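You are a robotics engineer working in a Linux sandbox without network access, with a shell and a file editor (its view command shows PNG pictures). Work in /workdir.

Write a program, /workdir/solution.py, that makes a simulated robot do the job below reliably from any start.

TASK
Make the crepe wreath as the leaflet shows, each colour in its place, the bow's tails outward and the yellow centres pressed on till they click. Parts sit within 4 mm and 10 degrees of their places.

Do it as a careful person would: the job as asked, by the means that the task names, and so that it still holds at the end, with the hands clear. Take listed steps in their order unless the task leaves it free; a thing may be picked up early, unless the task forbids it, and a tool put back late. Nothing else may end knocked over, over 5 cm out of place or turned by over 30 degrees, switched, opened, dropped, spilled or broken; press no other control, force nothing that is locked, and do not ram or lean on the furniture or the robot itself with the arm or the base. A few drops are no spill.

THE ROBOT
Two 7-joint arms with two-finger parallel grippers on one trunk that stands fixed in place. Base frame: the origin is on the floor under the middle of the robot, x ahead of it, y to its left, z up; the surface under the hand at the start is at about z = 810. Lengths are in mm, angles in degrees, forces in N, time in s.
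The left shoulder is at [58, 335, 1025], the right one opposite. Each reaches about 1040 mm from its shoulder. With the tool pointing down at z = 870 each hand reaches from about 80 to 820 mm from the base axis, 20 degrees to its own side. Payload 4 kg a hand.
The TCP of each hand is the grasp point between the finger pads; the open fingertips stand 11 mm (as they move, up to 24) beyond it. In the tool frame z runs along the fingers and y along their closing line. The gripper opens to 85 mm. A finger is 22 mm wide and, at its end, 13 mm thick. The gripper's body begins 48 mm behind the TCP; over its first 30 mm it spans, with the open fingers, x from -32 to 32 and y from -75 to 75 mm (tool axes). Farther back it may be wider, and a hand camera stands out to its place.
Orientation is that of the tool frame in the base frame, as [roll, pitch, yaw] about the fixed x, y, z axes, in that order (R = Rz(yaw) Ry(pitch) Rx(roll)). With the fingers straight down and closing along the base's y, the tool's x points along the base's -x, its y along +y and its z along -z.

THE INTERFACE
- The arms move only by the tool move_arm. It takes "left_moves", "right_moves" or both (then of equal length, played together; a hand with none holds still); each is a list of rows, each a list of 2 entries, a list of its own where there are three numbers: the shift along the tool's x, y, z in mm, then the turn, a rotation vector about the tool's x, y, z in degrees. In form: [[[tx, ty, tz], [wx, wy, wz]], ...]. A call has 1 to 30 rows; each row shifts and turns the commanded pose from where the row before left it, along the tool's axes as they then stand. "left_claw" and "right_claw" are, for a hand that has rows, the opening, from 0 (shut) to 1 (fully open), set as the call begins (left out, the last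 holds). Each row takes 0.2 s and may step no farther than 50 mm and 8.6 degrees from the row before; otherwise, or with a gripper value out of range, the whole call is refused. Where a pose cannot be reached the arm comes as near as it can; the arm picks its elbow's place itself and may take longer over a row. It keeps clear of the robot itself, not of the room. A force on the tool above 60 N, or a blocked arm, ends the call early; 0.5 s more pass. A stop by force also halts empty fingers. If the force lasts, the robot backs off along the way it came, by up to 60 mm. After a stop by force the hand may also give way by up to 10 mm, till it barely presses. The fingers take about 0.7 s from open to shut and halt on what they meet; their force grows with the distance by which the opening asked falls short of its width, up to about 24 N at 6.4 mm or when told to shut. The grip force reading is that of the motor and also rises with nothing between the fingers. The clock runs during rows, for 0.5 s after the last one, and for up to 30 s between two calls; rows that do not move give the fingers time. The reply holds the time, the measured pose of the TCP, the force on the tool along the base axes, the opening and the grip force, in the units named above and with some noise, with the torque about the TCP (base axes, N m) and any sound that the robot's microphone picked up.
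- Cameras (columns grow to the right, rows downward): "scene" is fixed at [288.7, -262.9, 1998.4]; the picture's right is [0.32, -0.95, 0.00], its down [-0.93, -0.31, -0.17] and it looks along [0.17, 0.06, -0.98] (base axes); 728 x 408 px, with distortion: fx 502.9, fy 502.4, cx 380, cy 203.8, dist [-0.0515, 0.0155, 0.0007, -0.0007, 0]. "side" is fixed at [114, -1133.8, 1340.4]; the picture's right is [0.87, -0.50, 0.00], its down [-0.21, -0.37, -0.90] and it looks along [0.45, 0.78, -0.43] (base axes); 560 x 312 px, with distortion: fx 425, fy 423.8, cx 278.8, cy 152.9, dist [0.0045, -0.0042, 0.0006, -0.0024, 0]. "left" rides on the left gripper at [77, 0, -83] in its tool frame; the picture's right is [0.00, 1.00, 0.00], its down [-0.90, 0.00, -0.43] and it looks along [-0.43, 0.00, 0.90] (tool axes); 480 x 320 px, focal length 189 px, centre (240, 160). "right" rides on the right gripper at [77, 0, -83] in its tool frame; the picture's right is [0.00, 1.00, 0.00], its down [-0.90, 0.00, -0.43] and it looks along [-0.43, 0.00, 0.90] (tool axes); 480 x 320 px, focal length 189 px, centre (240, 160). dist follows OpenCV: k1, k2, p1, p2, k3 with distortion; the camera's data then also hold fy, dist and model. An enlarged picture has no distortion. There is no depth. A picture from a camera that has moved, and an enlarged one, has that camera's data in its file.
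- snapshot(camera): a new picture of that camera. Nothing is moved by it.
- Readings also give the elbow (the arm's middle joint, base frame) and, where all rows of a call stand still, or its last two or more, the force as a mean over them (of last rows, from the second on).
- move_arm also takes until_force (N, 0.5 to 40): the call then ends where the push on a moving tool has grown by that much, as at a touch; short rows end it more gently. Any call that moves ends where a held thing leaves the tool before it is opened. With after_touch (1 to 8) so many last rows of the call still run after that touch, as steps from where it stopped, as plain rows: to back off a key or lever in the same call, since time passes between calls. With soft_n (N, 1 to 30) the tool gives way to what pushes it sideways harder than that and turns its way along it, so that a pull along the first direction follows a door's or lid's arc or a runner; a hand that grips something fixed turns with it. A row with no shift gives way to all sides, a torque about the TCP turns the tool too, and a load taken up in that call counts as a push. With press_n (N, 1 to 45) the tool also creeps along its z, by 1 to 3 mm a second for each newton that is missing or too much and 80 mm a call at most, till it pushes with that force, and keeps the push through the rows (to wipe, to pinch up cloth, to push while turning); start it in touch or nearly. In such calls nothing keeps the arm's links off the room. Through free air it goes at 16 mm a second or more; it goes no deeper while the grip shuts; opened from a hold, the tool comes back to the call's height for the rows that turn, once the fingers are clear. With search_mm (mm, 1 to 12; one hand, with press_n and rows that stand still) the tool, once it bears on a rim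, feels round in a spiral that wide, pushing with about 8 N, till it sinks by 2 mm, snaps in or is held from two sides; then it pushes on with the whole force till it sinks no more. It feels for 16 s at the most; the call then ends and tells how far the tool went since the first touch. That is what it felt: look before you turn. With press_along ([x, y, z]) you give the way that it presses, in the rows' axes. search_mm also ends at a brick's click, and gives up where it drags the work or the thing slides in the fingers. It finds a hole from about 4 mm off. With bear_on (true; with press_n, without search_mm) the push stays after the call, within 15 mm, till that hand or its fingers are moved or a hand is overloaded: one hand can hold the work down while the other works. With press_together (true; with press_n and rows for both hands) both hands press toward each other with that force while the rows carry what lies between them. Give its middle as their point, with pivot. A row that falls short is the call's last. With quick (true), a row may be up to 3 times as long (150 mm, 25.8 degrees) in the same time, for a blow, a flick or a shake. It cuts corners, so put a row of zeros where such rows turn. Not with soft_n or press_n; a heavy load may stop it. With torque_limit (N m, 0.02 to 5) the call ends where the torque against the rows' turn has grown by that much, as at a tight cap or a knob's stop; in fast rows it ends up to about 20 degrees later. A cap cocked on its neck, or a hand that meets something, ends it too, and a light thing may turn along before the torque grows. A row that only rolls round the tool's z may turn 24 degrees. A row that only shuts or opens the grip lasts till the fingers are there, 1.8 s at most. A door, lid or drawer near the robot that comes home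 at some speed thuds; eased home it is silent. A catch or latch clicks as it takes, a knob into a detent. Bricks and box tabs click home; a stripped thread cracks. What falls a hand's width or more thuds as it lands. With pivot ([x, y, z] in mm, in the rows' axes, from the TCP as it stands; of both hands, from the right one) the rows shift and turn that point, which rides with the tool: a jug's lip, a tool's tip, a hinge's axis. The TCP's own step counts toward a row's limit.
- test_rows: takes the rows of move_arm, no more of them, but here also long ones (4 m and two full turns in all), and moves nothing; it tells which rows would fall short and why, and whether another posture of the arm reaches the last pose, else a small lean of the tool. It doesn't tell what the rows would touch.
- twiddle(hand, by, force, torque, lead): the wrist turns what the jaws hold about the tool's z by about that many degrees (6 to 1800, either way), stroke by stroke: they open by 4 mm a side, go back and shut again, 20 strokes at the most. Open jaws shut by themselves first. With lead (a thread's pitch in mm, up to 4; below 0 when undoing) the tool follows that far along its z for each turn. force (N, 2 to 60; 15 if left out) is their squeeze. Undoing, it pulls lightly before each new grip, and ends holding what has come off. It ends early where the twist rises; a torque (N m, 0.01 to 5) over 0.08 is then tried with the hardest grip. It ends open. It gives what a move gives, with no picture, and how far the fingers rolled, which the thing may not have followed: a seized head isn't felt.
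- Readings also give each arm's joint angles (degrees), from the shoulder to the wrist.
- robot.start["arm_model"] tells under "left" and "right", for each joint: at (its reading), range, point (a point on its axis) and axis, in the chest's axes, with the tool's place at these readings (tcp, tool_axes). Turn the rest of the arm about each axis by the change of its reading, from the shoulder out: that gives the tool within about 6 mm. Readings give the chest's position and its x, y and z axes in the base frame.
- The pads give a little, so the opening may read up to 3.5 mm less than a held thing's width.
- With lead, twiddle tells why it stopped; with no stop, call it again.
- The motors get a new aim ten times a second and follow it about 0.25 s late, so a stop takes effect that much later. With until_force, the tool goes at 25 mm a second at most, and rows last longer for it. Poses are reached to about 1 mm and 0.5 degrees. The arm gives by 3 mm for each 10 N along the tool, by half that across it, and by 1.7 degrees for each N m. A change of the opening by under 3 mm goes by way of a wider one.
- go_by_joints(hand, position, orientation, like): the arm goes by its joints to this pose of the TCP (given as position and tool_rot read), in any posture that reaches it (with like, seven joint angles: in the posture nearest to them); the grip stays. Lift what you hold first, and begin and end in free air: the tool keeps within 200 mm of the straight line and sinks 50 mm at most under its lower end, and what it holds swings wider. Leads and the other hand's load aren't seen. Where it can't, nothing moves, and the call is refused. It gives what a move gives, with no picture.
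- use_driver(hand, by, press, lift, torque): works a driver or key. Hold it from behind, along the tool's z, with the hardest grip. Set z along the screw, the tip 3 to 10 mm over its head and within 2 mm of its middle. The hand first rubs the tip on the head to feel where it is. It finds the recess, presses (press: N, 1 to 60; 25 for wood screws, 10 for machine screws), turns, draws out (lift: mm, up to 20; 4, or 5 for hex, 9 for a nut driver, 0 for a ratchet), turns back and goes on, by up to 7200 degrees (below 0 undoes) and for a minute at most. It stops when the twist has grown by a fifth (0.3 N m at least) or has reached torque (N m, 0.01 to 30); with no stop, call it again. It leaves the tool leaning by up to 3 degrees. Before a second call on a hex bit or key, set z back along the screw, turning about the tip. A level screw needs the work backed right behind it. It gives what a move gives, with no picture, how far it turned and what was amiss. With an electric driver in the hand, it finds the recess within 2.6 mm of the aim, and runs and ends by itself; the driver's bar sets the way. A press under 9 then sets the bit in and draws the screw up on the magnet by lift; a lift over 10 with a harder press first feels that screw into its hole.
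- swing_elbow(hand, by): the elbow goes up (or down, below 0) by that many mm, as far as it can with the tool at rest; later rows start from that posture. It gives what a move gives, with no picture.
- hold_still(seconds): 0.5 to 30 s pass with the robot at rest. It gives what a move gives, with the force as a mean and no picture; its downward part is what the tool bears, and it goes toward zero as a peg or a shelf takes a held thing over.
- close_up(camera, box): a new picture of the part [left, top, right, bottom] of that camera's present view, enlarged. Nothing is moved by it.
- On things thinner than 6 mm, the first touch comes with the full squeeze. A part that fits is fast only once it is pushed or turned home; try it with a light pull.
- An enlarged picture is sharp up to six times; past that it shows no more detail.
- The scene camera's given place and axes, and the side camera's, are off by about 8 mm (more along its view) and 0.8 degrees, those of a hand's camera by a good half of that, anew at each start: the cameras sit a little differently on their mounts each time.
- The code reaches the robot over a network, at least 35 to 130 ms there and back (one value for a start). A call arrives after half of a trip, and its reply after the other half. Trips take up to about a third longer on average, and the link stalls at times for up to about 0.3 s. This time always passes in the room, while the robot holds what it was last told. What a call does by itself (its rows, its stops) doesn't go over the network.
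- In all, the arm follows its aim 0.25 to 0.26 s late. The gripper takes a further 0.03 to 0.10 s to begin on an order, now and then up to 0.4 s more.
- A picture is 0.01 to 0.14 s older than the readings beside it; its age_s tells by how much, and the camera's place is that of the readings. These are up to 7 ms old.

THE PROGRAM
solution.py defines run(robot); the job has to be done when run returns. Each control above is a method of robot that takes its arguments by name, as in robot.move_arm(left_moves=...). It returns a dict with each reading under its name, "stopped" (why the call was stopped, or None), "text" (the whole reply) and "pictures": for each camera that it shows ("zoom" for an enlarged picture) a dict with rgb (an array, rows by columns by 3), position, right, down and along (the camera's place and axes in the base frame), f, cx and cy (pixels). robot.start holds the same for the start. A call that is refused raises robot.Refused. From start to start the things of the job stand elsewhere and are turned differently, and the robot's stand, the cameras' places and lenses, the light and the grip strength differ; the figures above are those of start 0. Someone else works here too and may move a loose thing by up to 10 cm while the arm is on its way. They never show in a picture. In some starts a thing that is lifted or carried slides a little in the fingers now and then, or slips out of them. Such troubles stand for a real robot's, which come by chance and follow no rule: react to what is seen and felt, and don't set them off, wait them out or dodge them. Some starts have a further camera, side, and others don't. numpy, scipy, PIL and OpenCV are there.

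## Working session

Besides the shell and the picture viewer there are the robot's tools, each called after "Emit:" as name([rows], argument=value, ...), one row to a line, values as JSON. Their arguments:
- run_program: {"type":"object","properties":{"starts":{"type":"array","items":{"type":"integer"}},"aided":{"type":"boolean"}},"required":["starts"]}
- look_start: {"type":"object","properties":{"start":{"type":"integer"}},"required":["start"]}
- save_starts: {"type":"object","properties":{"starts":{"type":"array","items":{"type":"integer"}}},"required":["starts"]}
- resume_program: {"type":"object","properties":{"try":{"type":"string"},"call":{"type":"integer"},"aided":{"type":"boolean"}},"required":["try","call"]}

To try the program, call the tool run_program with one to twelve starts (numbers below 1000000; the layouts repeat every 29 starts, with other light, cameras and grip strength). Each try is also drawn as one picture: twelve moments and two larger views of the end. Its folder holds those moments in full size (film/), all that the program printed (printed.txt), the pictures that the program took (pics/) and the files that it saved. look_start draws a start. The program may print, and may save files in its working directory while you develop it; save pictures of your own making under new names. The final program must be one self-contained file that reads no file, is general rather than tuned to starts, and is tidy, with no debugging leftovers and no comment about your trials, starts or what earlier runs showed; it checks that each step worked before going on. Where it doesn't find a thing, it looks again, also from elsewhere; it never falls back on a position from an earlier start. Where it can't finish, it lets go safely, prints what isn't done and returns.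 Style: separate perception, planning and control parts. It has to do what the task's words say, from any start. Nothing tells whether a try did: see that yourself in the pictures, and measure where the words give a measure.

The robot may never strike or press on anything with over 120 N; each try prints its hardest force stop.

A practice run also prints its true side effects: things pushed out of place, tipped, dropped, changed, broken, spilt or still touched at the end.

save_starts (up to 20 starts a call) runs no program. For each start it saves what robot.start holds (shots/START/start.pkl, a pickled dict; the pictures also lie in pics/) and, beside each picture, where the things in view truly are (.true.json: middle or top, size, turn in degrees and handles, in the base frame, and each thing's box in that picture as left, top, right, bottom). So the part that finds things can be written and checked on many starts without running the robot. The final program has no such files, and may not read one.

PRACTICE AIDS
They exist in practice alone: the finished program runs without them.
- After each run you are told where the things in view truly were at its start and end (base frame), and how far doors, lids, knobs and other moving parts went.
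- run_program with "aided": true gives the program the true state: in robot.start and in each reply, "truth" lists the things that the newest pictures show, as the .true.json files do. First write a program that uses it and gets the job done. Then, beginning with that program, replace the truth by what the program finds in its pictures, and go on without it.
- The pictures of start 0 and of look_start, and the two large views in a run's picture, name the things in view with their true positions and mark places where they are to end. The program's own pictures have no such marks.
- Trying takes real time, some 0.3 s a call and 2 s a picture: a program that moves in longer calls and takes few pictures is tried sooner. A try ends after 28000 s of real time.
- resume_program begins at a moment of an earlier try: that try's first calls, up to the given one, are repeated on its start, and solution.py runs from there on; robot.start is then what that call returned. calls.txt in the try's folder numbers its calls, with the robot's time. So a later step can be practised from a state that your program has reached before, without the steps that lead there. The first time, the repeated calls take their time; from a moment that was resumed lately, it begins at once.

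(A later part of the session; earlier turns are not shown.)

View /workdir/pics/m1.png

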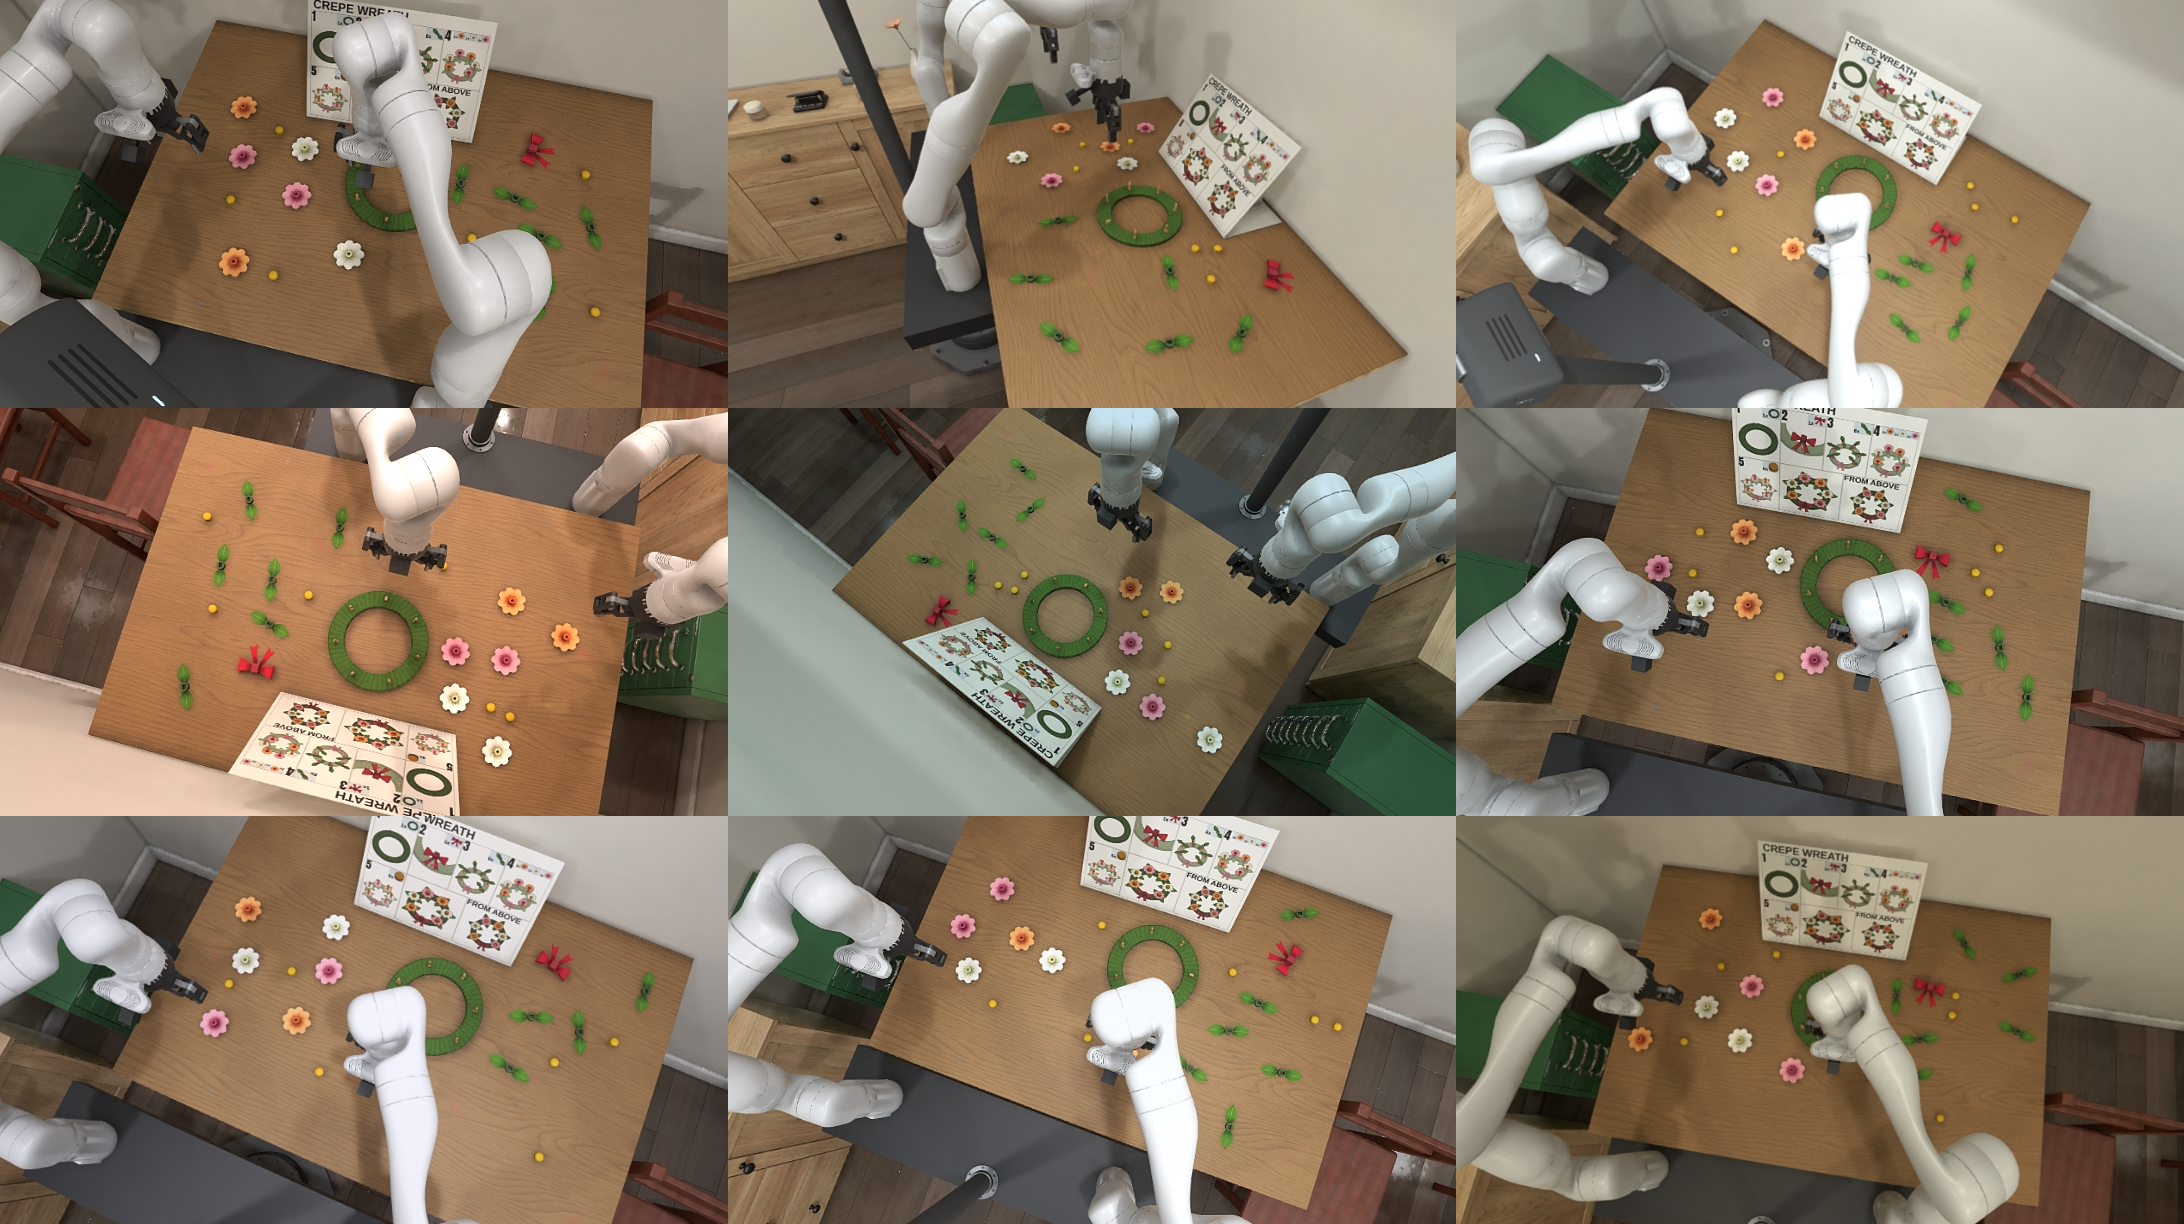

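```bash
cd /workdir; cat > tr.py <<'E'
import json,glob,pickle,numpy as np
def truth(i):
    out=[]
    for f in glob.glob(f'shots/{i}/pics/*.true.json'):
        for t in json.load(open(f))['things']:
            if not any(o['name']==t['name'] and o['centre']==t['centre'] for o in out): out.append(t)
    return out
if __name__=='__main__':
  for i in range(29):
    T=truth(i); s=pickle.load(open(f'shots/{i}/start.pkl','rb'))
    print(i,list(s['pictures']),'scene',s['pictures']['scene']['position'],s['pictures']['scene']['rgb'].shape, s['pictures']['right']['rgb'].shape,s['pictures']['right']['f'], 'L',s['left_position'],s['left_tool_rot'],'R',s['right_position'],s['right_tool_rot'], s['chest position'])
    from collections import defaultdict
    d=defaultdict(list)
    for t in T: d[t['name']].append(t)
    for k in sorted(d): print('    ',k,d[k][0]['size'],d[k][0]['foot_top_z'],[(int(t['centre'][0]),int(t['centre'][1]),int(t['yaw'])) for t in d[k]])
E
python3 tr.py | head -130
```

```text
0 ['scene', 'right', 'left', 'side'] scene [ 288.7 -262.9 1998.4] (408, 728, 3) (320, 480, 3) 188.8 L [429.2, 165.8, 1091.7] [-179.9, 0.1, 180.0] R [444.1, -120.4, 1064.2] [-180.0, 0.0, 180.0] [-0.0, 0.1, 1024.8]
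     crepe bow [73.0, 84.0, 21.0] [810.0, 831.0] [(580, -425, -173)]
     leaf pair [112.0, 30.0, 9.0] [810.0, 819.0] [(280, -340, 81), (450, -421, -138), (719, -736, -5), (657, -570, -53), (811, -496, 117), (537, -556, -111)]
     orange crepe bloom [70.0, 70.0, 13.0] [810.0, 823.0] [(666, 148, -82), (357, -77, 90)]
     pink crepe bloom [70.0, 70.0, 13.0] [810.0, 823.0] [(511, 8, -102), (582, 239, 3)]
     small flower centre [21.0, 20.0, 14.0] [810.0, 824.0] [(311, 188, -7), (374, 88, -105)]
     white crepe bloom [70.0, 70.0, 13.0] [810.0, 823.0] [(511, 144, -83), (634, 45, -4)]
     wreath ring [240.0, 239.0, 44.0] [810.0, 854.0] [(544, -205, -92)]
1 ['scene', 'right', 'left', 'side'] scene [ 224.2 -174.8 2005.5] (408, 728, 3) (320, 480, 3) 188.8 L [428.6, 166.6, 1120.1] [180.0, 0.0, 180.0] R [421.3, -184.0, 1155.7] [-180.0, 0.0, -180.0] [-0.0, 0.1, 1024.6]
     crepe bow [73.0, 84.0, 21.0] [810.0, 831.0] [(687, -575, 23)]
     leaf pair [112.0, 30.0, 9.0] [810.0, 819.0] [(391, -447, -115), (492, -540, -89), (572, -501, -116), (253, -571, -64), (393, -774, -170), (596, -846, -168)]
     orange crepe bloom [70.0, 70.0, 13.0] [810.0, 823.0] [(638, 24, 81), (540, 207, 179)]
     pink crepe bloom [70.0, 70.0, 13.0] [810.0, 823.0] [(400, -94, -71), (700, 168, -151)]
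     small flower centre [21.0, 20.0, 14.0] [810.0, 824.0] [(508, -49, -97), (603, 143, -21)]
     white crepe bloom [70.0, 70.0, 13.0] [810.0, 823.0] [(528, 80, 85), (625, -88, 27)]
     wreath ring [240.0, 239.0, 44.0] [810.0, 854.0] [(575, -302, -93)]
2 ['scene', 'right', 'left', 'side'] scene [ 331.5 -266.5 1995.4] (408, 728, 3) (320, 480, 3) 188.8 L [436.2, 145.1, 1129.3] [-180.0, 0.0, -180.0] R [400.6, -226.3, 1107.2] [180.0, 0.1, -180.0] [0.1, 0.2, 1024.7]
     crepe bow [73.0, 84.0, 21.0] [810.0, 831.0] [(788, -468, 171)]
     leaf pair [112.0, 30.0, 9.0] [810.0, 819.0] [(657, -372, 172), (574, -698, 160), (757, -644, 93), (460, -312, -7), (601, -545, -105), (687, -480, -117)]
     orange crepe bloom [70.0, 70.0, 13.0] [810.0, 823.0] [(928, 142, -78), (471, -196, -4)]
     pink crepe bloom [70.0, 70.0, 13.0] [810.0, 823.0] [(702, 191, -149), (576, 138, -166)]
     small flower centre [21.0, 20.0, 14.0] [810.0, 824.0] [(590, -15, 77), (718, 108, -114)]
     white crepe bloom [70.0, 70.0, 13.0] [810.0, 823.0] [(459, -40, 56), (683, 14, -102)]
     wreath ring [240.0, 239.0, 44.0] [810.0, 854.0] [(658, -200, -90)]
3 ['scene', 'right', 'left', 'side'] scene [ 782.5   19.1 1976.5] (408, 728, 3) (320, 480, 3) 188.8 L [410.7, 206.7, 1146.1] [-180.0, 0.0, 180.0] R [352.0, -132.8, 1151.3] [180.0, 0.0, -180.0] [-0.1, -0.1, 1024.8]
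     crepe bow [73.0, 84.0, 21.0] [810.0, 831.0] [(862, -430, 5)]
     leaf pair [112.0, 30.0, 9.0] [810.0, 819.0] [(508, -385, 6), (618, -84, 92), (331, -440, -105), (358, -572, 51), (546, -491, -136), (643, -219, -72)]
     orange crepe bloom [70.0, 70.0, 13.0] [810.0, 823.0] [(625, 52, 35), (475, 40, 83)]
     pink crepe bloom [70.0, 70.0, 13.0] [810.0, 823.0] [(320, 28, 167), (520, 346, 78)]
     small flower centre [21.0, 20.0, 14.0] [810.0, 824.0] [(446, 292, 164), (687, 212, -164)]
     white crepe bloom [70.0, 70.0, 13.0] [810.0, 823.0] [(477, 216, 76), (689, 284, 0)]
     wreath ring [240.0, 239.0, 44.0] [810.0, 854.0] [(436, -181, 8)]
4 ['scene', 'right', 'left', 'side'] scene [ 256.3 -344.4 2033.9] (408, 728, 3) (320, 480, 3) 188.8 L [436.0, 145.9, 1133.5] [180.0, 0.0, 180.0] R [416.8, -194.0, 1128.1] [-180.0, 0.0, 180.0] [0.0, -0.1, 1024.9]
     crepe bow [73.0, 84.0, 21.0] [810.0, 831.0] [(728, -496, 97)]
     leaf pair [112.0, 30.0, 9.0] [810.0, 819.0] [(457, -389, -103), (555, -481, -90), (629, -487, 91), (739, -643, 84), (632, -767, -29), (627, -615, -148)]
     orange crepe bloom [70.0, 70.0, 13.0] [810.0, 823.0] [(713, 65, -56), (367, -87, -114)]
     pink crepe bloom [70.0, 70.0, 13.0] [810.0, 823.0] [(524, -79, -46), (634, 267, 46)]
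     small flower centre [21.0, 20.0, 14.0] [810.0, 824.0] [(515, 212, 161), (792, 155, 79)]
     white crepe bloom [70.0, 70.0, 13.0] [810.0, 823.0] [(509, 67, 18), (700, -51, -32)]
     wreath ring [240.0, 239.0, 44.0] [810.0, 854.0] [(645, -269, -2)]
5 ['scene', 'right', 'left', 'side'] scene [ 771.7  -84.1 1956.7] (408, 728, 3) (320, 480, 3) 188.8 L [423.0, 179.9, 1147.4] [-180.0, 0.0, 180.0] R [433.3, -154.2, 1145.3] [180.0, 0.0, 180.0] [-0.2, -0.1, 1024.8]
     crepe bow [73.0, 84.0, 21.0] [810.0, 831.0] [(703, -507, -149)]
     leaf pair [112.0, 30.0, 9.0] [810.0, 819.0] [(656, -368, -113), (387, -382, -84), (557, -423, -92), (462, -585, 99), (649, -629, 2), (607, -705, -9)]
     orange crepe bloom [70.0, 70.0, 13.0] [810.0, 823.0] [(774, 183, -63), (332, -50, -142)]
     pink crepe bloom [70.0, 70.0, 13.0] [810.0, 823.0] [(521, 49, 7), (638, 191, -63)]
     small flower centre [21.0, 20.0, 14.0] [810.0, 824.0] [(369, 283, -148), (522, 338, 10)]
     white crepe bloom [70.0, 70.0, 13.0] [810.0, 823.0] [(359, 162, -59), (633, 78, 0)]
     wreath ring [240.0, 239.0, 44.0] [810.0, 854.0] [(558, -150, -90)]
6 ['scene', 'right', 'left', 'side'] scene [  245.1 -1025.4  1516.5] (408, 728, 3) (320, 480, 3) 188.8 L [473.2, 267.5, 1102.8] [-180.0, 0.0, 180.0] R [419.5, -188.4, 1135.5] [-180.0, 0.0, 179.9] [0.1, 0.0, 1024.9]
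     crepe bow [73.0, 84.0, 21.0] [810.0, 831.0] [(661, -280, 61)]
     leaf pair [112.0, 30.0, 9.0] [810.0, 819.0] [(849, -412, -125), (570, -331, -84), (409, -370, 0), (420, -509, 123), (507, -390, -96), (605, -478, -105)]
     orange crepe bloom [70.0, 70.0, 13.0] [810.0, 823.0] [(768, 262, -5), (406, -226, -20)]
     pink crepe bloom [70.0, 70.0, 13.0] [810.0, 823.0] [(492, 99, -173), (351, 310, -126)]
     small flower centre [21.0, 20.0, 14.0] [810.0, 824.0] [(592, 374, 160), (815, 354, 146)]
     white crepe bloom [70.0, 70.0, 13.0] [810.0, 823.0] [(405, -26, 58), (643, 173, -55)]
     wreath ring [240.0, 239.0, 44.0] [810.0, 854.0] [(612, -85, -88)]
7 ['scene', 'right', 'left', 'side'] scene [ 726.1 -294.  1998. ] (408, 728, 3) (320, 480, 3) 188.8 L [450.9, 91.2, 1116.7] [180.0, 0.0, 180.0] R [496.6, -220.7, 1056.7] [180.0, 0.0, 180.0] [-0.1, 0.2, 1024.8]
     crepe bow [73.0, 84.0, 21.0] [810.0, 831.0] [(765, -544, -161)]
     leaf pair [112.0, 30.0, 9.0] [810.0, 819.0] [(360, -405, 171), (237, -633, -2), (519, -497, -74), (353, -550, 23), (627, -510, 175), (406, -698, 25)]
     orange crepe bloom [70.0, 70.0, 13.0] [810.0, 823.0] [(619, 257, 168), (354, -249, 174)]
     pink crepe bloom [70.0, 70.0, 13.0] [810.0, 823.0] [(414, -80, -107), (497, 160, -106)]
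     small flower centre [21.0, 20.0, 14.0] [810.0, 824.0] [(534, 59, 155), (677, 56, 63)]
     white crepe bloom [70.0, 70.0, 13.0] [810.0, 823.0] [(499, 271, -73), (540, -49, -36)]
     wreath ring [240.0, 239.0, 44.0] [810.0, 854.0] [(571, -280, -176)]
8 ['scene', 'right', 'left', 'side'] scene [ 398.2 -266.6 1978.2] (408, 728, 3) (320, 480, 3) 188.8 L [358.8, 113.0, 1143.0] [-180.0, 0.0, 180.0] R [492.0, -231.0, 1067.2] [-180.0, 0.0, 179.9] [-0.1, 0.2, 1025.0]
     crepe bow [73.0, 84.0, 21.0] [810.0, 831.0] [(854, -474, -84)]
     leaf pair [112.0, 30.0, 9.0] [810.0, 819.0] [(503, -216, -162), (608, -567, -114), (717, -391, -111), (591, -676, -158), (839, -649, 163), (718, -613, -79)]
     orange crepe bloom [70.0, 70.0, 13.0] [810.0, 823.0] [(781, 4, -86), (461, -104, 101)]
     pink crepe bloom [70.0, 70.0, 13.0] [810.0, 823.0] [(425, 117, -79), (559, 209, 62)]
     small flower centre [21.0, 20.0, 14.0] [810.0, 824.0] [(1014, 125, 108), (644, 158, 157)]
     white crepe bloom [70.0, 70.0, 13.0] [810.0, 823.0] [(509, 6, 65), (633, 39, -26)]
     wreath ring [240.0, 239.0, 44.0] [810.0, 854.0] [(714, -176, -90)]
9 ['scene', 'right', 'left', 'side'] scene [  16.  -254.4 1964.4] (408, 728, 3) (320, 480, 3) 188.8 L [400.1, 226.8, 1140.8] [180.0, 0.0, 180.0] R [438.7, -138.0, 1136.8] [180.0, 0.0, -180.0] [-0.1, -0.1, 1024.8]
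     crepe bow [73.0, 84.0, 21.0] [810.0, 831.0] [(720, -476, -102)]
     leaf pair [112.0, 30.0, 9.0] [810.0, 819.0] [(595, -301, 179), (504, -503, -105), (585, -433, -103), (361, -527, 164), (551, -615, 23), (378, -411, -83)]
     orange crepe bloom [70.0, 70.0, 13.0] [810.0, 823.0] [(684, 275, 35), (287, 162, -65)]
     pink crepe bloom [70.0, 70.0, 13.0] [810.0, 823.0] [(477, 72, 58), (547, 231, -18)]
     small flower centre [21.0, 20.0, 14.0] [810.0, 824.0] [(431, 221, -66), (278, 66, -113)]
     white crepe bloom [70.0, 70.0, 13.0] [810.0, 823.0] [(362, -85, -122), (602, 88, 177)]
     wreath ring [240.0, 239.0, 44.0] [810.0, 854.0] [(558, -150, -90)]
10 ['scene', 'right', 'left', 'side'] scene [  201.5 -1041.4  1595.1] (408, 728, 3) (320, 480, 3) 188.8 L [436.5, 143.8, 1112.2] [180.0, 0.0, 180.0] R [485.8, -244.0, 1063.0] [-180.0, 0.1, 179.9] [0.2, 0.0, 1024.6]
     crepe bow [73.0, 84.0, 21.0] [810.0, 831.0] [(803, -641, -42)]
     leaf pair [112.0, 30.0, 9.0] [810.0, 819.0] [(336, -275, -8), (555, -534, -105), (225, -446, 162), (630, -736, 36), (471, -706, -7), (253, -616, -55)]
     orange crepe bloom [70.0, 70.0, 13.0] [810.0, 823.0] [(593, 18, -100), (462, 186, 87)]
     pink crepe bloom [70.0, 70.0, 13.0] [810.0, 823.0] [(359, -99, 149), (757, 91, 88)]
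     small flower centre [21.0, 20.0, 14.0] [810.0, 824.0] [(670, 22, -93), (448, -69, 86)]
     white crepe bloom [70.0, 70.0, 13.0] [810.0, 823.0] [(279, 55, 126), (614, -92, -91)]
     wreath ring [240.0, 239.0, 44.0] [810.0, 854.0] [(561, -324, -81)]
11 ['scene', 'right', 'left', 'side'] scene [ 200.8 -430.1 2299.4] (408, 728, 3) (320, 480, 3) 188.8 L [445.8, 112.9, 1066.3] [-180.0, 0.0, 180.0] R [462.8, -284.8, 1062.5] [180.0, 0.0, 179.9] [0.1, -0.1, 1024.8]
     crepe bow [73.0, 84.0, 21.0] [810.0, 831.0] [(705, -478, 179)]
     leaf pair [112.0, 30.0, 9.0] [810.0, 819.0] [(530, -416, -79), (602, -450, -79), (663, -589, 18), (444, -282, -103), (524, -636, 0), (429, -517, 79)]
     orange crepe bloom [70.0, 70.0, 13.0] [810.0, 823.0] [(751, 31, 79), (446, -134, -28)]
     pink crepe bloom [70.0, 70.0, 13.0] [810.0, 823.0] [(816, 199, 11), (564, 42, -92)]
     small flower centre [21.0, 20.0, 14.0] [810.0, 824.0] [(668, 65, 28), (417, 107, 78)]
     white crepe bloom [70.0, 70.0, 13.0] [810.0, 823.0] [(674, 280, -141), (579, 160, -34)]
     wreath ring [240.0, 239.0, 44.0] [810.0, 854.0] [(688, -194, -97)]
12 ['scene', 'right', 'left', 'side'] scene [ 707.  -104.5 1944.1] (408, 728, 3) (320, 480, 3) 188.8 L [444.8, 312.3, 1068.0] [180.0, 0.0, -180.0] R [444.1, -119.0, 1103.0] [180.0, 0.0, -180.0] [0.0, 0.1, 1024.6]
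     crepe bow [73.0, 84.0, 21.0] [810.0, 831.0] [(682, -402, 180)]
     leaf pair [112.0, 30.0, 9.0] [810.0, 819.0] [(315, -297, -175), (484, -425, 8), (592, -400, -107), (297, -540, 25), (784, -556, -156), (479, -558, 7)]
     orange crepe bloom [70.0, 70.0, 13.0] [810.0, 823.0] [(455, 301, -88), (399, 157, 23)]
     pink crepe bloom [70.0, 70.0, 13.0] [810.0, 823.0] [(551, 49, -92), (544, 170, 98)]
     small flower centre [21.0, 20.0, 14.0] [810.0, 824.0] [(671, 205, 13), (352, -25, 56)]
     white crepe bloom [70.0, 70.0, 13.0] [810.0, 823.0] [(755, 191, -173), (660, 70, 54)]
     wreath ring [240.0, 239.0, 44.0] [810.0, 854.0] [(569, -137, -87)]
13 ['scene', 'right', 'left', 'side'] scene [ 756.1   34.6 1952.1] (408, 728, 3) (320, 480, 3) 188.8 L [361.1, 105.9, 1140.1] [-180.0, 0.0, -180.0] R [414.4, -199.3, 1131.0] [180.0, 0.0, -180.0] [-0.1, 0.0, 1024.8]
     crepe bow [73.0, 84.0, 21.0] [810.0, 831.0] [(802, -526, 99)]
     leaf pair [112.0, 30.0, 9.0] [810.0, 819.0] [(539, -569, 94), (670, -536, -141), (713, -685, -62), (400, -536, 169), (304, -646, 85), (538, -693, -133)]
     orange crepe bloom [70.0, 70.0, 13.0] [810.0, 823.0] [(364, -43, 135), (423, -145, 89)]
     pink crepe bloom [70.0, 70.0, 13.0] [810.0, 823.0] [(553, -51, 103), (658, 97, 80)]
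     small flower centre [21.0, 20.0, 14.0] [810.0, 824.0] [(460, -67, -89), (497, 35, -64)]
     white crepe bloom [70.0, 70.0, 13.0] [810.0, 823.0] [(638, 266, 51), (661, -17, -20)]
     wreath ring [240.0, 239.0, 44.0] [810.0, 854.0] [(598, -246, -88)]
14 ['scene', 'right', 'left', 'side'] scene [ 335.7 -206.4 1950.5] (408, 728, 3) (320, 480, 3) 188.8 L [444.4, 118.2, 1071.1] [180.0, 0.0, 180.0] R [488.3, -238.4, 1069.3] [-180.0, 0.0, 180.0] [-0.1, -0.1, 1024.8]
     crepe bow [73.0, 84.0, 21.0] [810.0, 831.0] [(756, -365, 177)]
     leaf pair [112.0, 30.0, 9.0] [810.0, 819.0] [(478, -442, 66), (572, -403, -107), (668, -417, 75), (584, -563, 17), (479, -643, 3), (947, -421, 71)]
     orange crepe bloom [70.0, 70.0, 13.0] [810.0, 823.0] [(743, 106, 23), (561, 50, -111)]
     pink crepe bloom [70.0, 70.0, 13.0] [810.0, 823.0] [(608, 290, 65), (464, -135, -5)]
     small flower centre [21.0, 20.0, 14.0] [810.0, 824.0] [(720, 215, 40), (612, 203, -74)]
     white crepe bloom [70.0, 70.0, 13.0] [810.0, 823.0] [(541, 164, -12), (688, 1, -173)]
     wreath ring [240.0, 239.0, 44.0] [810.0, 854.0] [(660, -179, 0)]
15 ['scene', 'right', 'left', 'side'] scene [ 339.6 -297.  2058.7] (408, 728, 3) (320, 480, 3) 188.8 L [435.1, 148.1, 1131.1] [180.0, 0.0, 180.0] R [485.5, -244.5, 1059.7] [180.0, 0.1, 179.9] [0.2, -0.2, 1024.8]
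     crepe bow [73.0, 84.0, 21.0] [810.0, 831.0] [(902, -530, -15)]
     leaf pair [112.0, 30.0, 9.0] [810.0, 819.0] [(742, -520, 109), (605, -514, -101), (492, -285, -66), (396, -343, -83), (752, -639, 22), (914, -758, -178)]
     orange crepe bloom [70.0, 70.0, 13.0] [810.0, 823.0] [(724, 228, 144), (511, -6, -125)]
     pink crepe bloom [70.0, 70.0, 13.0] [810.0, 823.0] [(655, -26, -88), (429, 172, -13)]
     small flower centre [21.0, 20.0, 14.0] [810.0, 824.0] [(422, -107, -50), (619, 57, 54)]
     white crepe bloom [70.0, 70.0, 13.0] [810.0, 823.0] [(599, 173, 3), (766, 5, -53)]
     wreath ring [240.0, 239.0, 44.0] [810.0, 854.0] [(673, -292, -88)]
16 ['scene', 'right', 'left', 'side'] scene [ 319.6 -224.7 1974.9] (408, 728, 3) (320, 480, 3) 188.8 L [411.9, 204.3, 1141.9] [180.0, 0.0, -180.0] R [403.3, -220.8, 1107.7] [-180.0, 0.1, 180.0] [0.0, -0.1, 1024.9]
     crepe bow [73.0, 84.0, 21.0] [810.0, 831.0] [(778, -546, 71)]Traceback (most recent call last):
  File "/workdir/tr.py", line 11, in <module>
    print(i,list(s['pictures']),'scene',s['pictures']['scene']['position'],s['pictures']['scene']['rgb'].shape, s['pictures']['right']['rgb'].shape,s['pictures']['right']['f'], 'L',s['left_position'],s['left_tool_rot'],'R',s['right_position'],s['right_tool_rot'], s['chest position'])
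    ~~~~~^^^^^^^^^^^^^^^^^^^^^^^^^^^^^^^^^^^^^^^^^^^^^^^^^^^^^^^^^^^^^^^^^^^^^^^^^^^^^^^^^^^^^^^^^^^^^^^^^^^^^^^^^^^^^^^^^^^^^^^^^^^^^^^^^^^^^^^^^^^^^^^^^^^^^^^^^^^^^^^^^^^^^^^^^^^^^^^^^^^^^^^^^^^^^^^^^^^^^^^^^^^^^^^^^^^^^^^^^^^^^^^^^^^^^^^^^^^^^^^^^^^^^^^^^^^^^^^^^^^^^^^^^^^^^^^^^^^
BrokenPipeError: [Errno 32] Broken pipe
```

```bash
cd /workdir; cat > base.py <<'E'
import numpy as np, time, pickle
from scipy.spatial.transform import Rotation as Rot
from PIL import Image
def rpy(v): return Rot.from_euler('xyz',v,degrees=True).as_matrix()
def down(yaw=0.,pitch=0.):
    return Rot.from_euler('z',yaw,degrees=True).as_matrix()@np.diag([-1.,1,-1])@Rot.from_euler('y',pitch,degrees=True).as_matrix()
class Arm:
    def __init__(s,robot,h):
        s.r=robot;s.h=h;s.p=np.array(robot.start[h+'_position'],float);s.R=rpy(robot.start[h+'_tool_rot'])
    def rows(s,p,R,step=45,ang=8):
        p=np.array(p,float)
        rv=Rot.from_matrix(s.R.T@R).as_rotvec(degrees=True)
        n=int(max(1,np.ceil(np.linalg.norm(p-s.p)/step),np.ceil(np.linalg.norm(rv)/ang)))
        d=(p-s.p)/n; out=[];Rc=s.R.copy()
        for i in range(n):
            out.append([(Rc.T@d).tolist(),(rv/n).tolist()]); Rc=Rc@Rot.from_rotvec(rv/n,degrees=True).as_matrix()
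        return out
    def go(s,p,R=None,claw=None,step=45,**kw):
        R=s.R if R is None else R
        rows=s.rows(p,R,step)
        while rows:
            a={s.h+'_moves':rows[:30]};rows=rows[30:]
            if claw is not None:a[s.h+'_claw']=claw
            o=s.r.move_arm(**a,**kw)
        s.p=np.array(p,float);s.R=R
        if o['stopped']:
            s.p=np.array(o[s.h+'_position'],float)
        print(s.h,np.round(p,1),'->',o[s.h+'_position'],o[s.h+'_tool_rot'],'F',o[s.h+'_contact_force'],'w',o[s.h+'_grip_width'],o[s.h+'_grasp_force'],o['stopped'],o['clock'])
        return o
def save(pic,name):
    Image.fromarray(pic['rgb']).save(name+'.png'); pickle.dump(pic,open(name+'.pkl','wb'))
E
cat base.py > solution.py; cat >> solution.py <<'E'
def run(robot):
    print(dir(robot))
    print(robot.start.get('truth'))
    L=Arm(robot,'left');R=Arm(robot,'right')
    t=time.time()
    o=R.go([400,-450,1100]); print(time.time()-t, list(o.keys()), list(o['pictures'].keys())); print(o['text'])
    t=time.time()
    o=robot.snapshot(camera='scene'); print(time.time()-t,list(o.keys()), list(o['pictures'].keys()));print(o['text'])
    save(o['pictures']['scene'],'a_scene')
    o=robot.close_up(camera='scene',box=[305,0,525,135]);print(o['text'], {k:(v if k!='rgb' else v.shape) for k,v in o['pictures']['zoom'].items()})
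    save(o['pictures']['zoom'],'a_leaflet')
    o=robot.close_up(camera='scene',box=[340,120,460,240]);save(o['pictures']['zoom'],'a_ring')
    o=R.go([620,-205,1050],down(0,30))
    o=robot.snapshot(camera='right');save(o['pictures']['right'],'b_right')
    o=robot.close_up(camera='right',box=[120,60,360,220]);save(o['pictures']['zoom'],'b_zoom');print({k:(v if k!='rgb' else v.shape) for k,v in o['pictures']['zoom'].items()})
    o=R.go([544,-205,950],down(0,0))
    o=robot.snapshot(camera='right');save(o['pictures']['right'],'c_right')
E
```

```text
(no output)
```

Emit:
run_program(starts=[0], aided=true)

```text
start 0: the program ran to its end; ended at 9 s after 9 calls; force stops 0; side effects: none; picture: runs/003_start0/film.png
truly, at the start (base frame, mm): wreath ring middle [544.0, -205.0, 832.0], turned -92.0 degrees; leaf pair middle [280.0, -340.0, 814.0], turned 81.0 degrees; pink crepe bloom middle [511.0, 8.0, 816.0], turned -102.0 degrees; leaf pair middle [450.0, -421.0, 814.0], turned -138.0 degrees; white crepe bloom middle [511.0, 144.0, 816.0], turned -83.0 degrees; leaf pair middle [719.0, -736.0, 814.0], turned -5.0 degrees; orange crepe bloom middle [666.0, 148.0, 816.0], turned -82.0 degrees; leaf pair middle [657.0, -570.0, 814.0], turned -53.0 degrees; pink crepe bloom middle [582.0, 239.0, 816.0], turned 3.0 degrees; leaf pair middle [811.0, -496.0, 814.0], turned 117.0 degrees; white crepe bloom middle [634.0, 45.0, 816.0], turned -4.0 degrees; leaf pair middle [537.0, -556.0, 814.0], turned -111.0 degrees; orange crepe bloom middle [357.0, -77.0, 816.0], turned 90.0 degrees; crepe bow middle [580.0, -425.0, 820.0], turned -173.0 degrees; small flower centre middle [311.0, 188.0, 817.0], turned -7.0 degrees; small flower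 centre middle [374.0, 88.0, 817.0], turned -105.0 degrees
truly, at the end (base frame, mm): wreath ring middle [544.0, -205.0, 832.0], turned -92.0 degrees; leaf pair middle [280.0, -340.0, 814.0], turned 81.0 degrees; pink crepe bloom middle [511.0, 8.0, 816.0], turned -102.0 degrees; leaf pair middle [450.0, -421.0, 814.0], turned -138.0 degrees; white crepe bloom middle [511.0, 144.0, 816.0], turned -83.0 degrees; leaf pair middle [719.0, -736.0, 814.0], turned -5.0 degrees; orange crepe bloom middle [666.0, 148.0, 816.0], turned -82.0 degrees; leaf pair middle [657.0, -570.0, 814.0], turned -53.0 degrees; pink crepe bloom middle [582.0, 239.0, 816.0], turned 3.0 degrees; leaf pair middle [811.0, -496.0, 814.0], turned 117.0 degrees; white crepe bloom middle [634.0, 45.0, 816.0], turned -4.0 degrees; leaf pair middle [537.0, -556.0, 814.0], turned -111.0 degrees; orange crepe bloom middle [357.0, -77.0, 816.0], turned 90.0 degrees; crepe bow middle [580.0, -425.0, 820.0], turned -173.0 degrees; small flower centre middle [311.0, 188.0, 817.0], turned -7.0 degrees; small flower centre middle [374.0, 88.0, 817.0], turned -105.0 degrees
er centre', 'centre': [311.0, 188.0, 817.0], 'size': [21.0, 20.0, 14.0], 'yaw': -7.0, 'tilt': 0, 'foot_top_z': [810.0, 824.0]}, {'name': 'small flower centre', 'centre': [374.0, 88.0, 817.0], 'size': [21.0, 20.0, 14.0], 'yaw': -105.0, 'tilt': 0, 'foot_top_z': [810.0, 824.0]}]
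right [ 400 -450 1100] -> [400.1, -449.8, 1102.2] [179.8, 0.2, -180.0] F [0.3, 0.3, 0.4] w 84.9 0.0 None 2.6
2.164463996887207 ['stopped', 'text', 'clock', 'left_position', 'left_tool_rot', 'left_contact_force', 'left_wrist_torque', 'left_grip_width', 'left_grasp_force', 'left_joint angles', 'left_elbow', 'right_position', 'right_tool_rot', 'right_contact_force', 'right_wrist_torque', 'right_grip_width', 'right_grasp_force', 'right_joint angles', 'right_elbow', "right joints allow a turn about the tool's z of", 'chest position', 'chest axes', 'truth', 'pictures'] []
clock: 2.6
left_position: [429.2, 166.1, 1091.6]
left_tool_rot: [-179.9, 0.0, 180.0]
left_contact_force: [1.0, 0.9, 0.4]
left_wrist_torque: [-0.04, 0.02, -0.03]
left_grip_width: 85.2
left_grasp_force: 0.2
left_joint angles: [-18.3, 22.6, -62.8, 82.4, 20.0, 86.9, 136.4]
left_elbow: [204.4, 387.1, 1414.3]
right_position: [400.1, -449.8, 1102.2]
right_tool_rot: [179.8, 0.2, -180.0]
right_contact_force: [0.3, 0.3, 0.4]
right_wrist_torque: [-0.06, 0.04, 0.01]
right_grip_width: 84.9
right_grasp_force: 0.0
right_joint angles: [-76.3, 22.3, -80.9, 87.7, 21.8, 88.5, 175.5]
right_elbow: [86.2, -480.3, 1417.6]
right joints allow a turn about the tool's z of: [360.0, -40.0]
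chest position: [-0.0, 0.2, 1024.8]
chest axes: [[1.0, -0.0001, 0.0], [0.0001, 1.0, -0.0001], [0.0, 0.0001, 1.0]]
1.6668224334716797 ['stopped', 'text', 'taken', 'truth', 'pictures'] ['scene']
taken
2.97 times; it has an f, cx and cy of its own {'position': array([ 288.7, -262.9, 1998.4]), 'right': array([ 0.3181, -0.948 ,  0.    ]), 'down': array([-0.9335, -0.3133, -0.1744]), 'along': array([ 0.1654,  0.0555, -0.9847]), 'f': 1491.3, 'cx': 258.1, 'cy': 613.2, 'age_s': 0.09, 'rgb': (409, 728, 3)}
right [ 620 -205 1050] -> [556.0, -276.6, 1064.9] [-179.7, -21.2, 179.7] F [0.6, -0.4, 0.5] w 84.9 0.0 None 6.2
{'position': array([ 515.1, -275.2, 1170. ]), 'right': array([ 0.0019,  1.    , -0.0062]), 'down': array([ 0.9972, -0.0015,  0.0753]), 'along': array([ 0.0753, -0.0063, -0.9971]), 'f': 377.6, 'cx': 240.0, 'cy': 200.0, 'age_s': 0.031, 'rgb': (320, 480, 3)}
right [ 544 -205  950] -> [496.1, -276.2, 956.7] [-179.8, 8.8, 179.9] F [-0.6, -0.1, 0.0] w 84.9 0.1 None 8.6
```

```bash
cd /workdir; ls -R runs/003_start0 | head -60; cat runs/003_start0/calls.txt | cut -c1-600; head -c 1500 runs/003_start0/printed.txt
```

```text
runs/003_start0:
a_leaflet.pkl
a_leaflet.png
a_ring.pkl
a_ring.png
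a_scene.pkl
a_scene.png
b_right.pkl
b_right.png
b_zoom.pkl
b_zoom.png
c_right.pkl
c_right.png
calls.txt
film
film.png
pics
printed.txt
solution.py

runs/003_start0/film:
00_0s.png
01_0s.png
02_3s.png
03_3s.png
04_3s.png
05_3s.png
06_9s.png
07_9s.png
08_9s.png
09_9s.png
10_9s.png
11_9s.png

runs/003_start0/pics:
000_left.json
000_left.png
000_right.json
000_right.png
000_scene.json
000_scene.png
000_side.json
000_side.png
002_scene.json
002_scene.png
003_zoom.json
003_zoom.png
004_zoom.json
004_zoom.png
006_right.json
006_right.png
007_zoom.json
007_zoom.png
010_right.json
010_right.png
1 2.6 s move_arm
2 2.7 s snapshot
3 3.0 s close_up
4 3.3 s close_up
5 6.2 s move_arm
6 6.4 s snapshot
7 6.6 s close_up
8 8.6 s move_arm
9 8.7 s snapshot
['Refused', '__class__', '__delattr__', '__dict__', '__dir__', '__doc__', '__eq__', '__firstlineno__', '__format__', '__ge__', '__getattr__', '__getattribute__', '__getstate__', '__gt__', '__hash__', '__init__', '__init_subclass__', '__le__', '__lt__', '__module__', '__ne__', '__new__', '__reduce__', '__reduce_ex__', '__repr__', '__setattr__', '__sizeof__', '__static_attributes__', '__str__', '__subclasshook__', '__weakref__', '_answer', '_n', 'start']
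[{'name': 'wreath ring', 'centre': [544.0, -205.0, 832.0], 'size': [240.0, 239.0, 44.0], 'yaw': -92.0, 'tilt': 0, 'foot_top_z': [810.0, 854.0]}, {'name': 'leaf pair', 'centre': [280.0, -340.0, 814.0], 'size': [112.0, 30.0, 9.0], 'yaw': 81.0, 'tilt': 0, 'foot_top_z': [810.0, 819.0]}, {'name': 'pink crepe bloom', 'centre': [511.0, 8.0, 816.0], 'size': [70.0, 70.0, 13.0], 'yaw': -102.0, 'tilt': 0, 'foot_top_z': [810.0, 823.0]}, {'name': 'leaf pair', 'centre': [450.0, -421.0, 814.0], 'size': [112.0, 30.0, 9.0], 'yaw': -138.0, 'tilt': 0, 'foot_top_z': [810.0, 819.0]}, {'name': 'white crepe bloom', 'centre': [511.0, 144.0, 816.0], 'size': [70.0, 70.0, 13.0], 'yaw': -83.0, 'tilt': 0, 'foot_top_z': [810.0, 823.0]}, {'name': 'leaf pair', 'centre': [719.0, -736.0, 814.0], 'size': [112.0, 30.0, 9.0], 'yaw': -5.0, 'tilt': 0, 'foot_top_z': [810.0, 819.0]}, {'name': 'orange crepe bloom', 'centre': [666.0, 148.0, 816.0], 'size': [70.0, 70.0, 13.0], 'yaw': -82.0, 'tilt': 0, 'foot_top_z': [810.0, 823.0]}, {'name': 'leaf pair', 'centre': [657.0,
```

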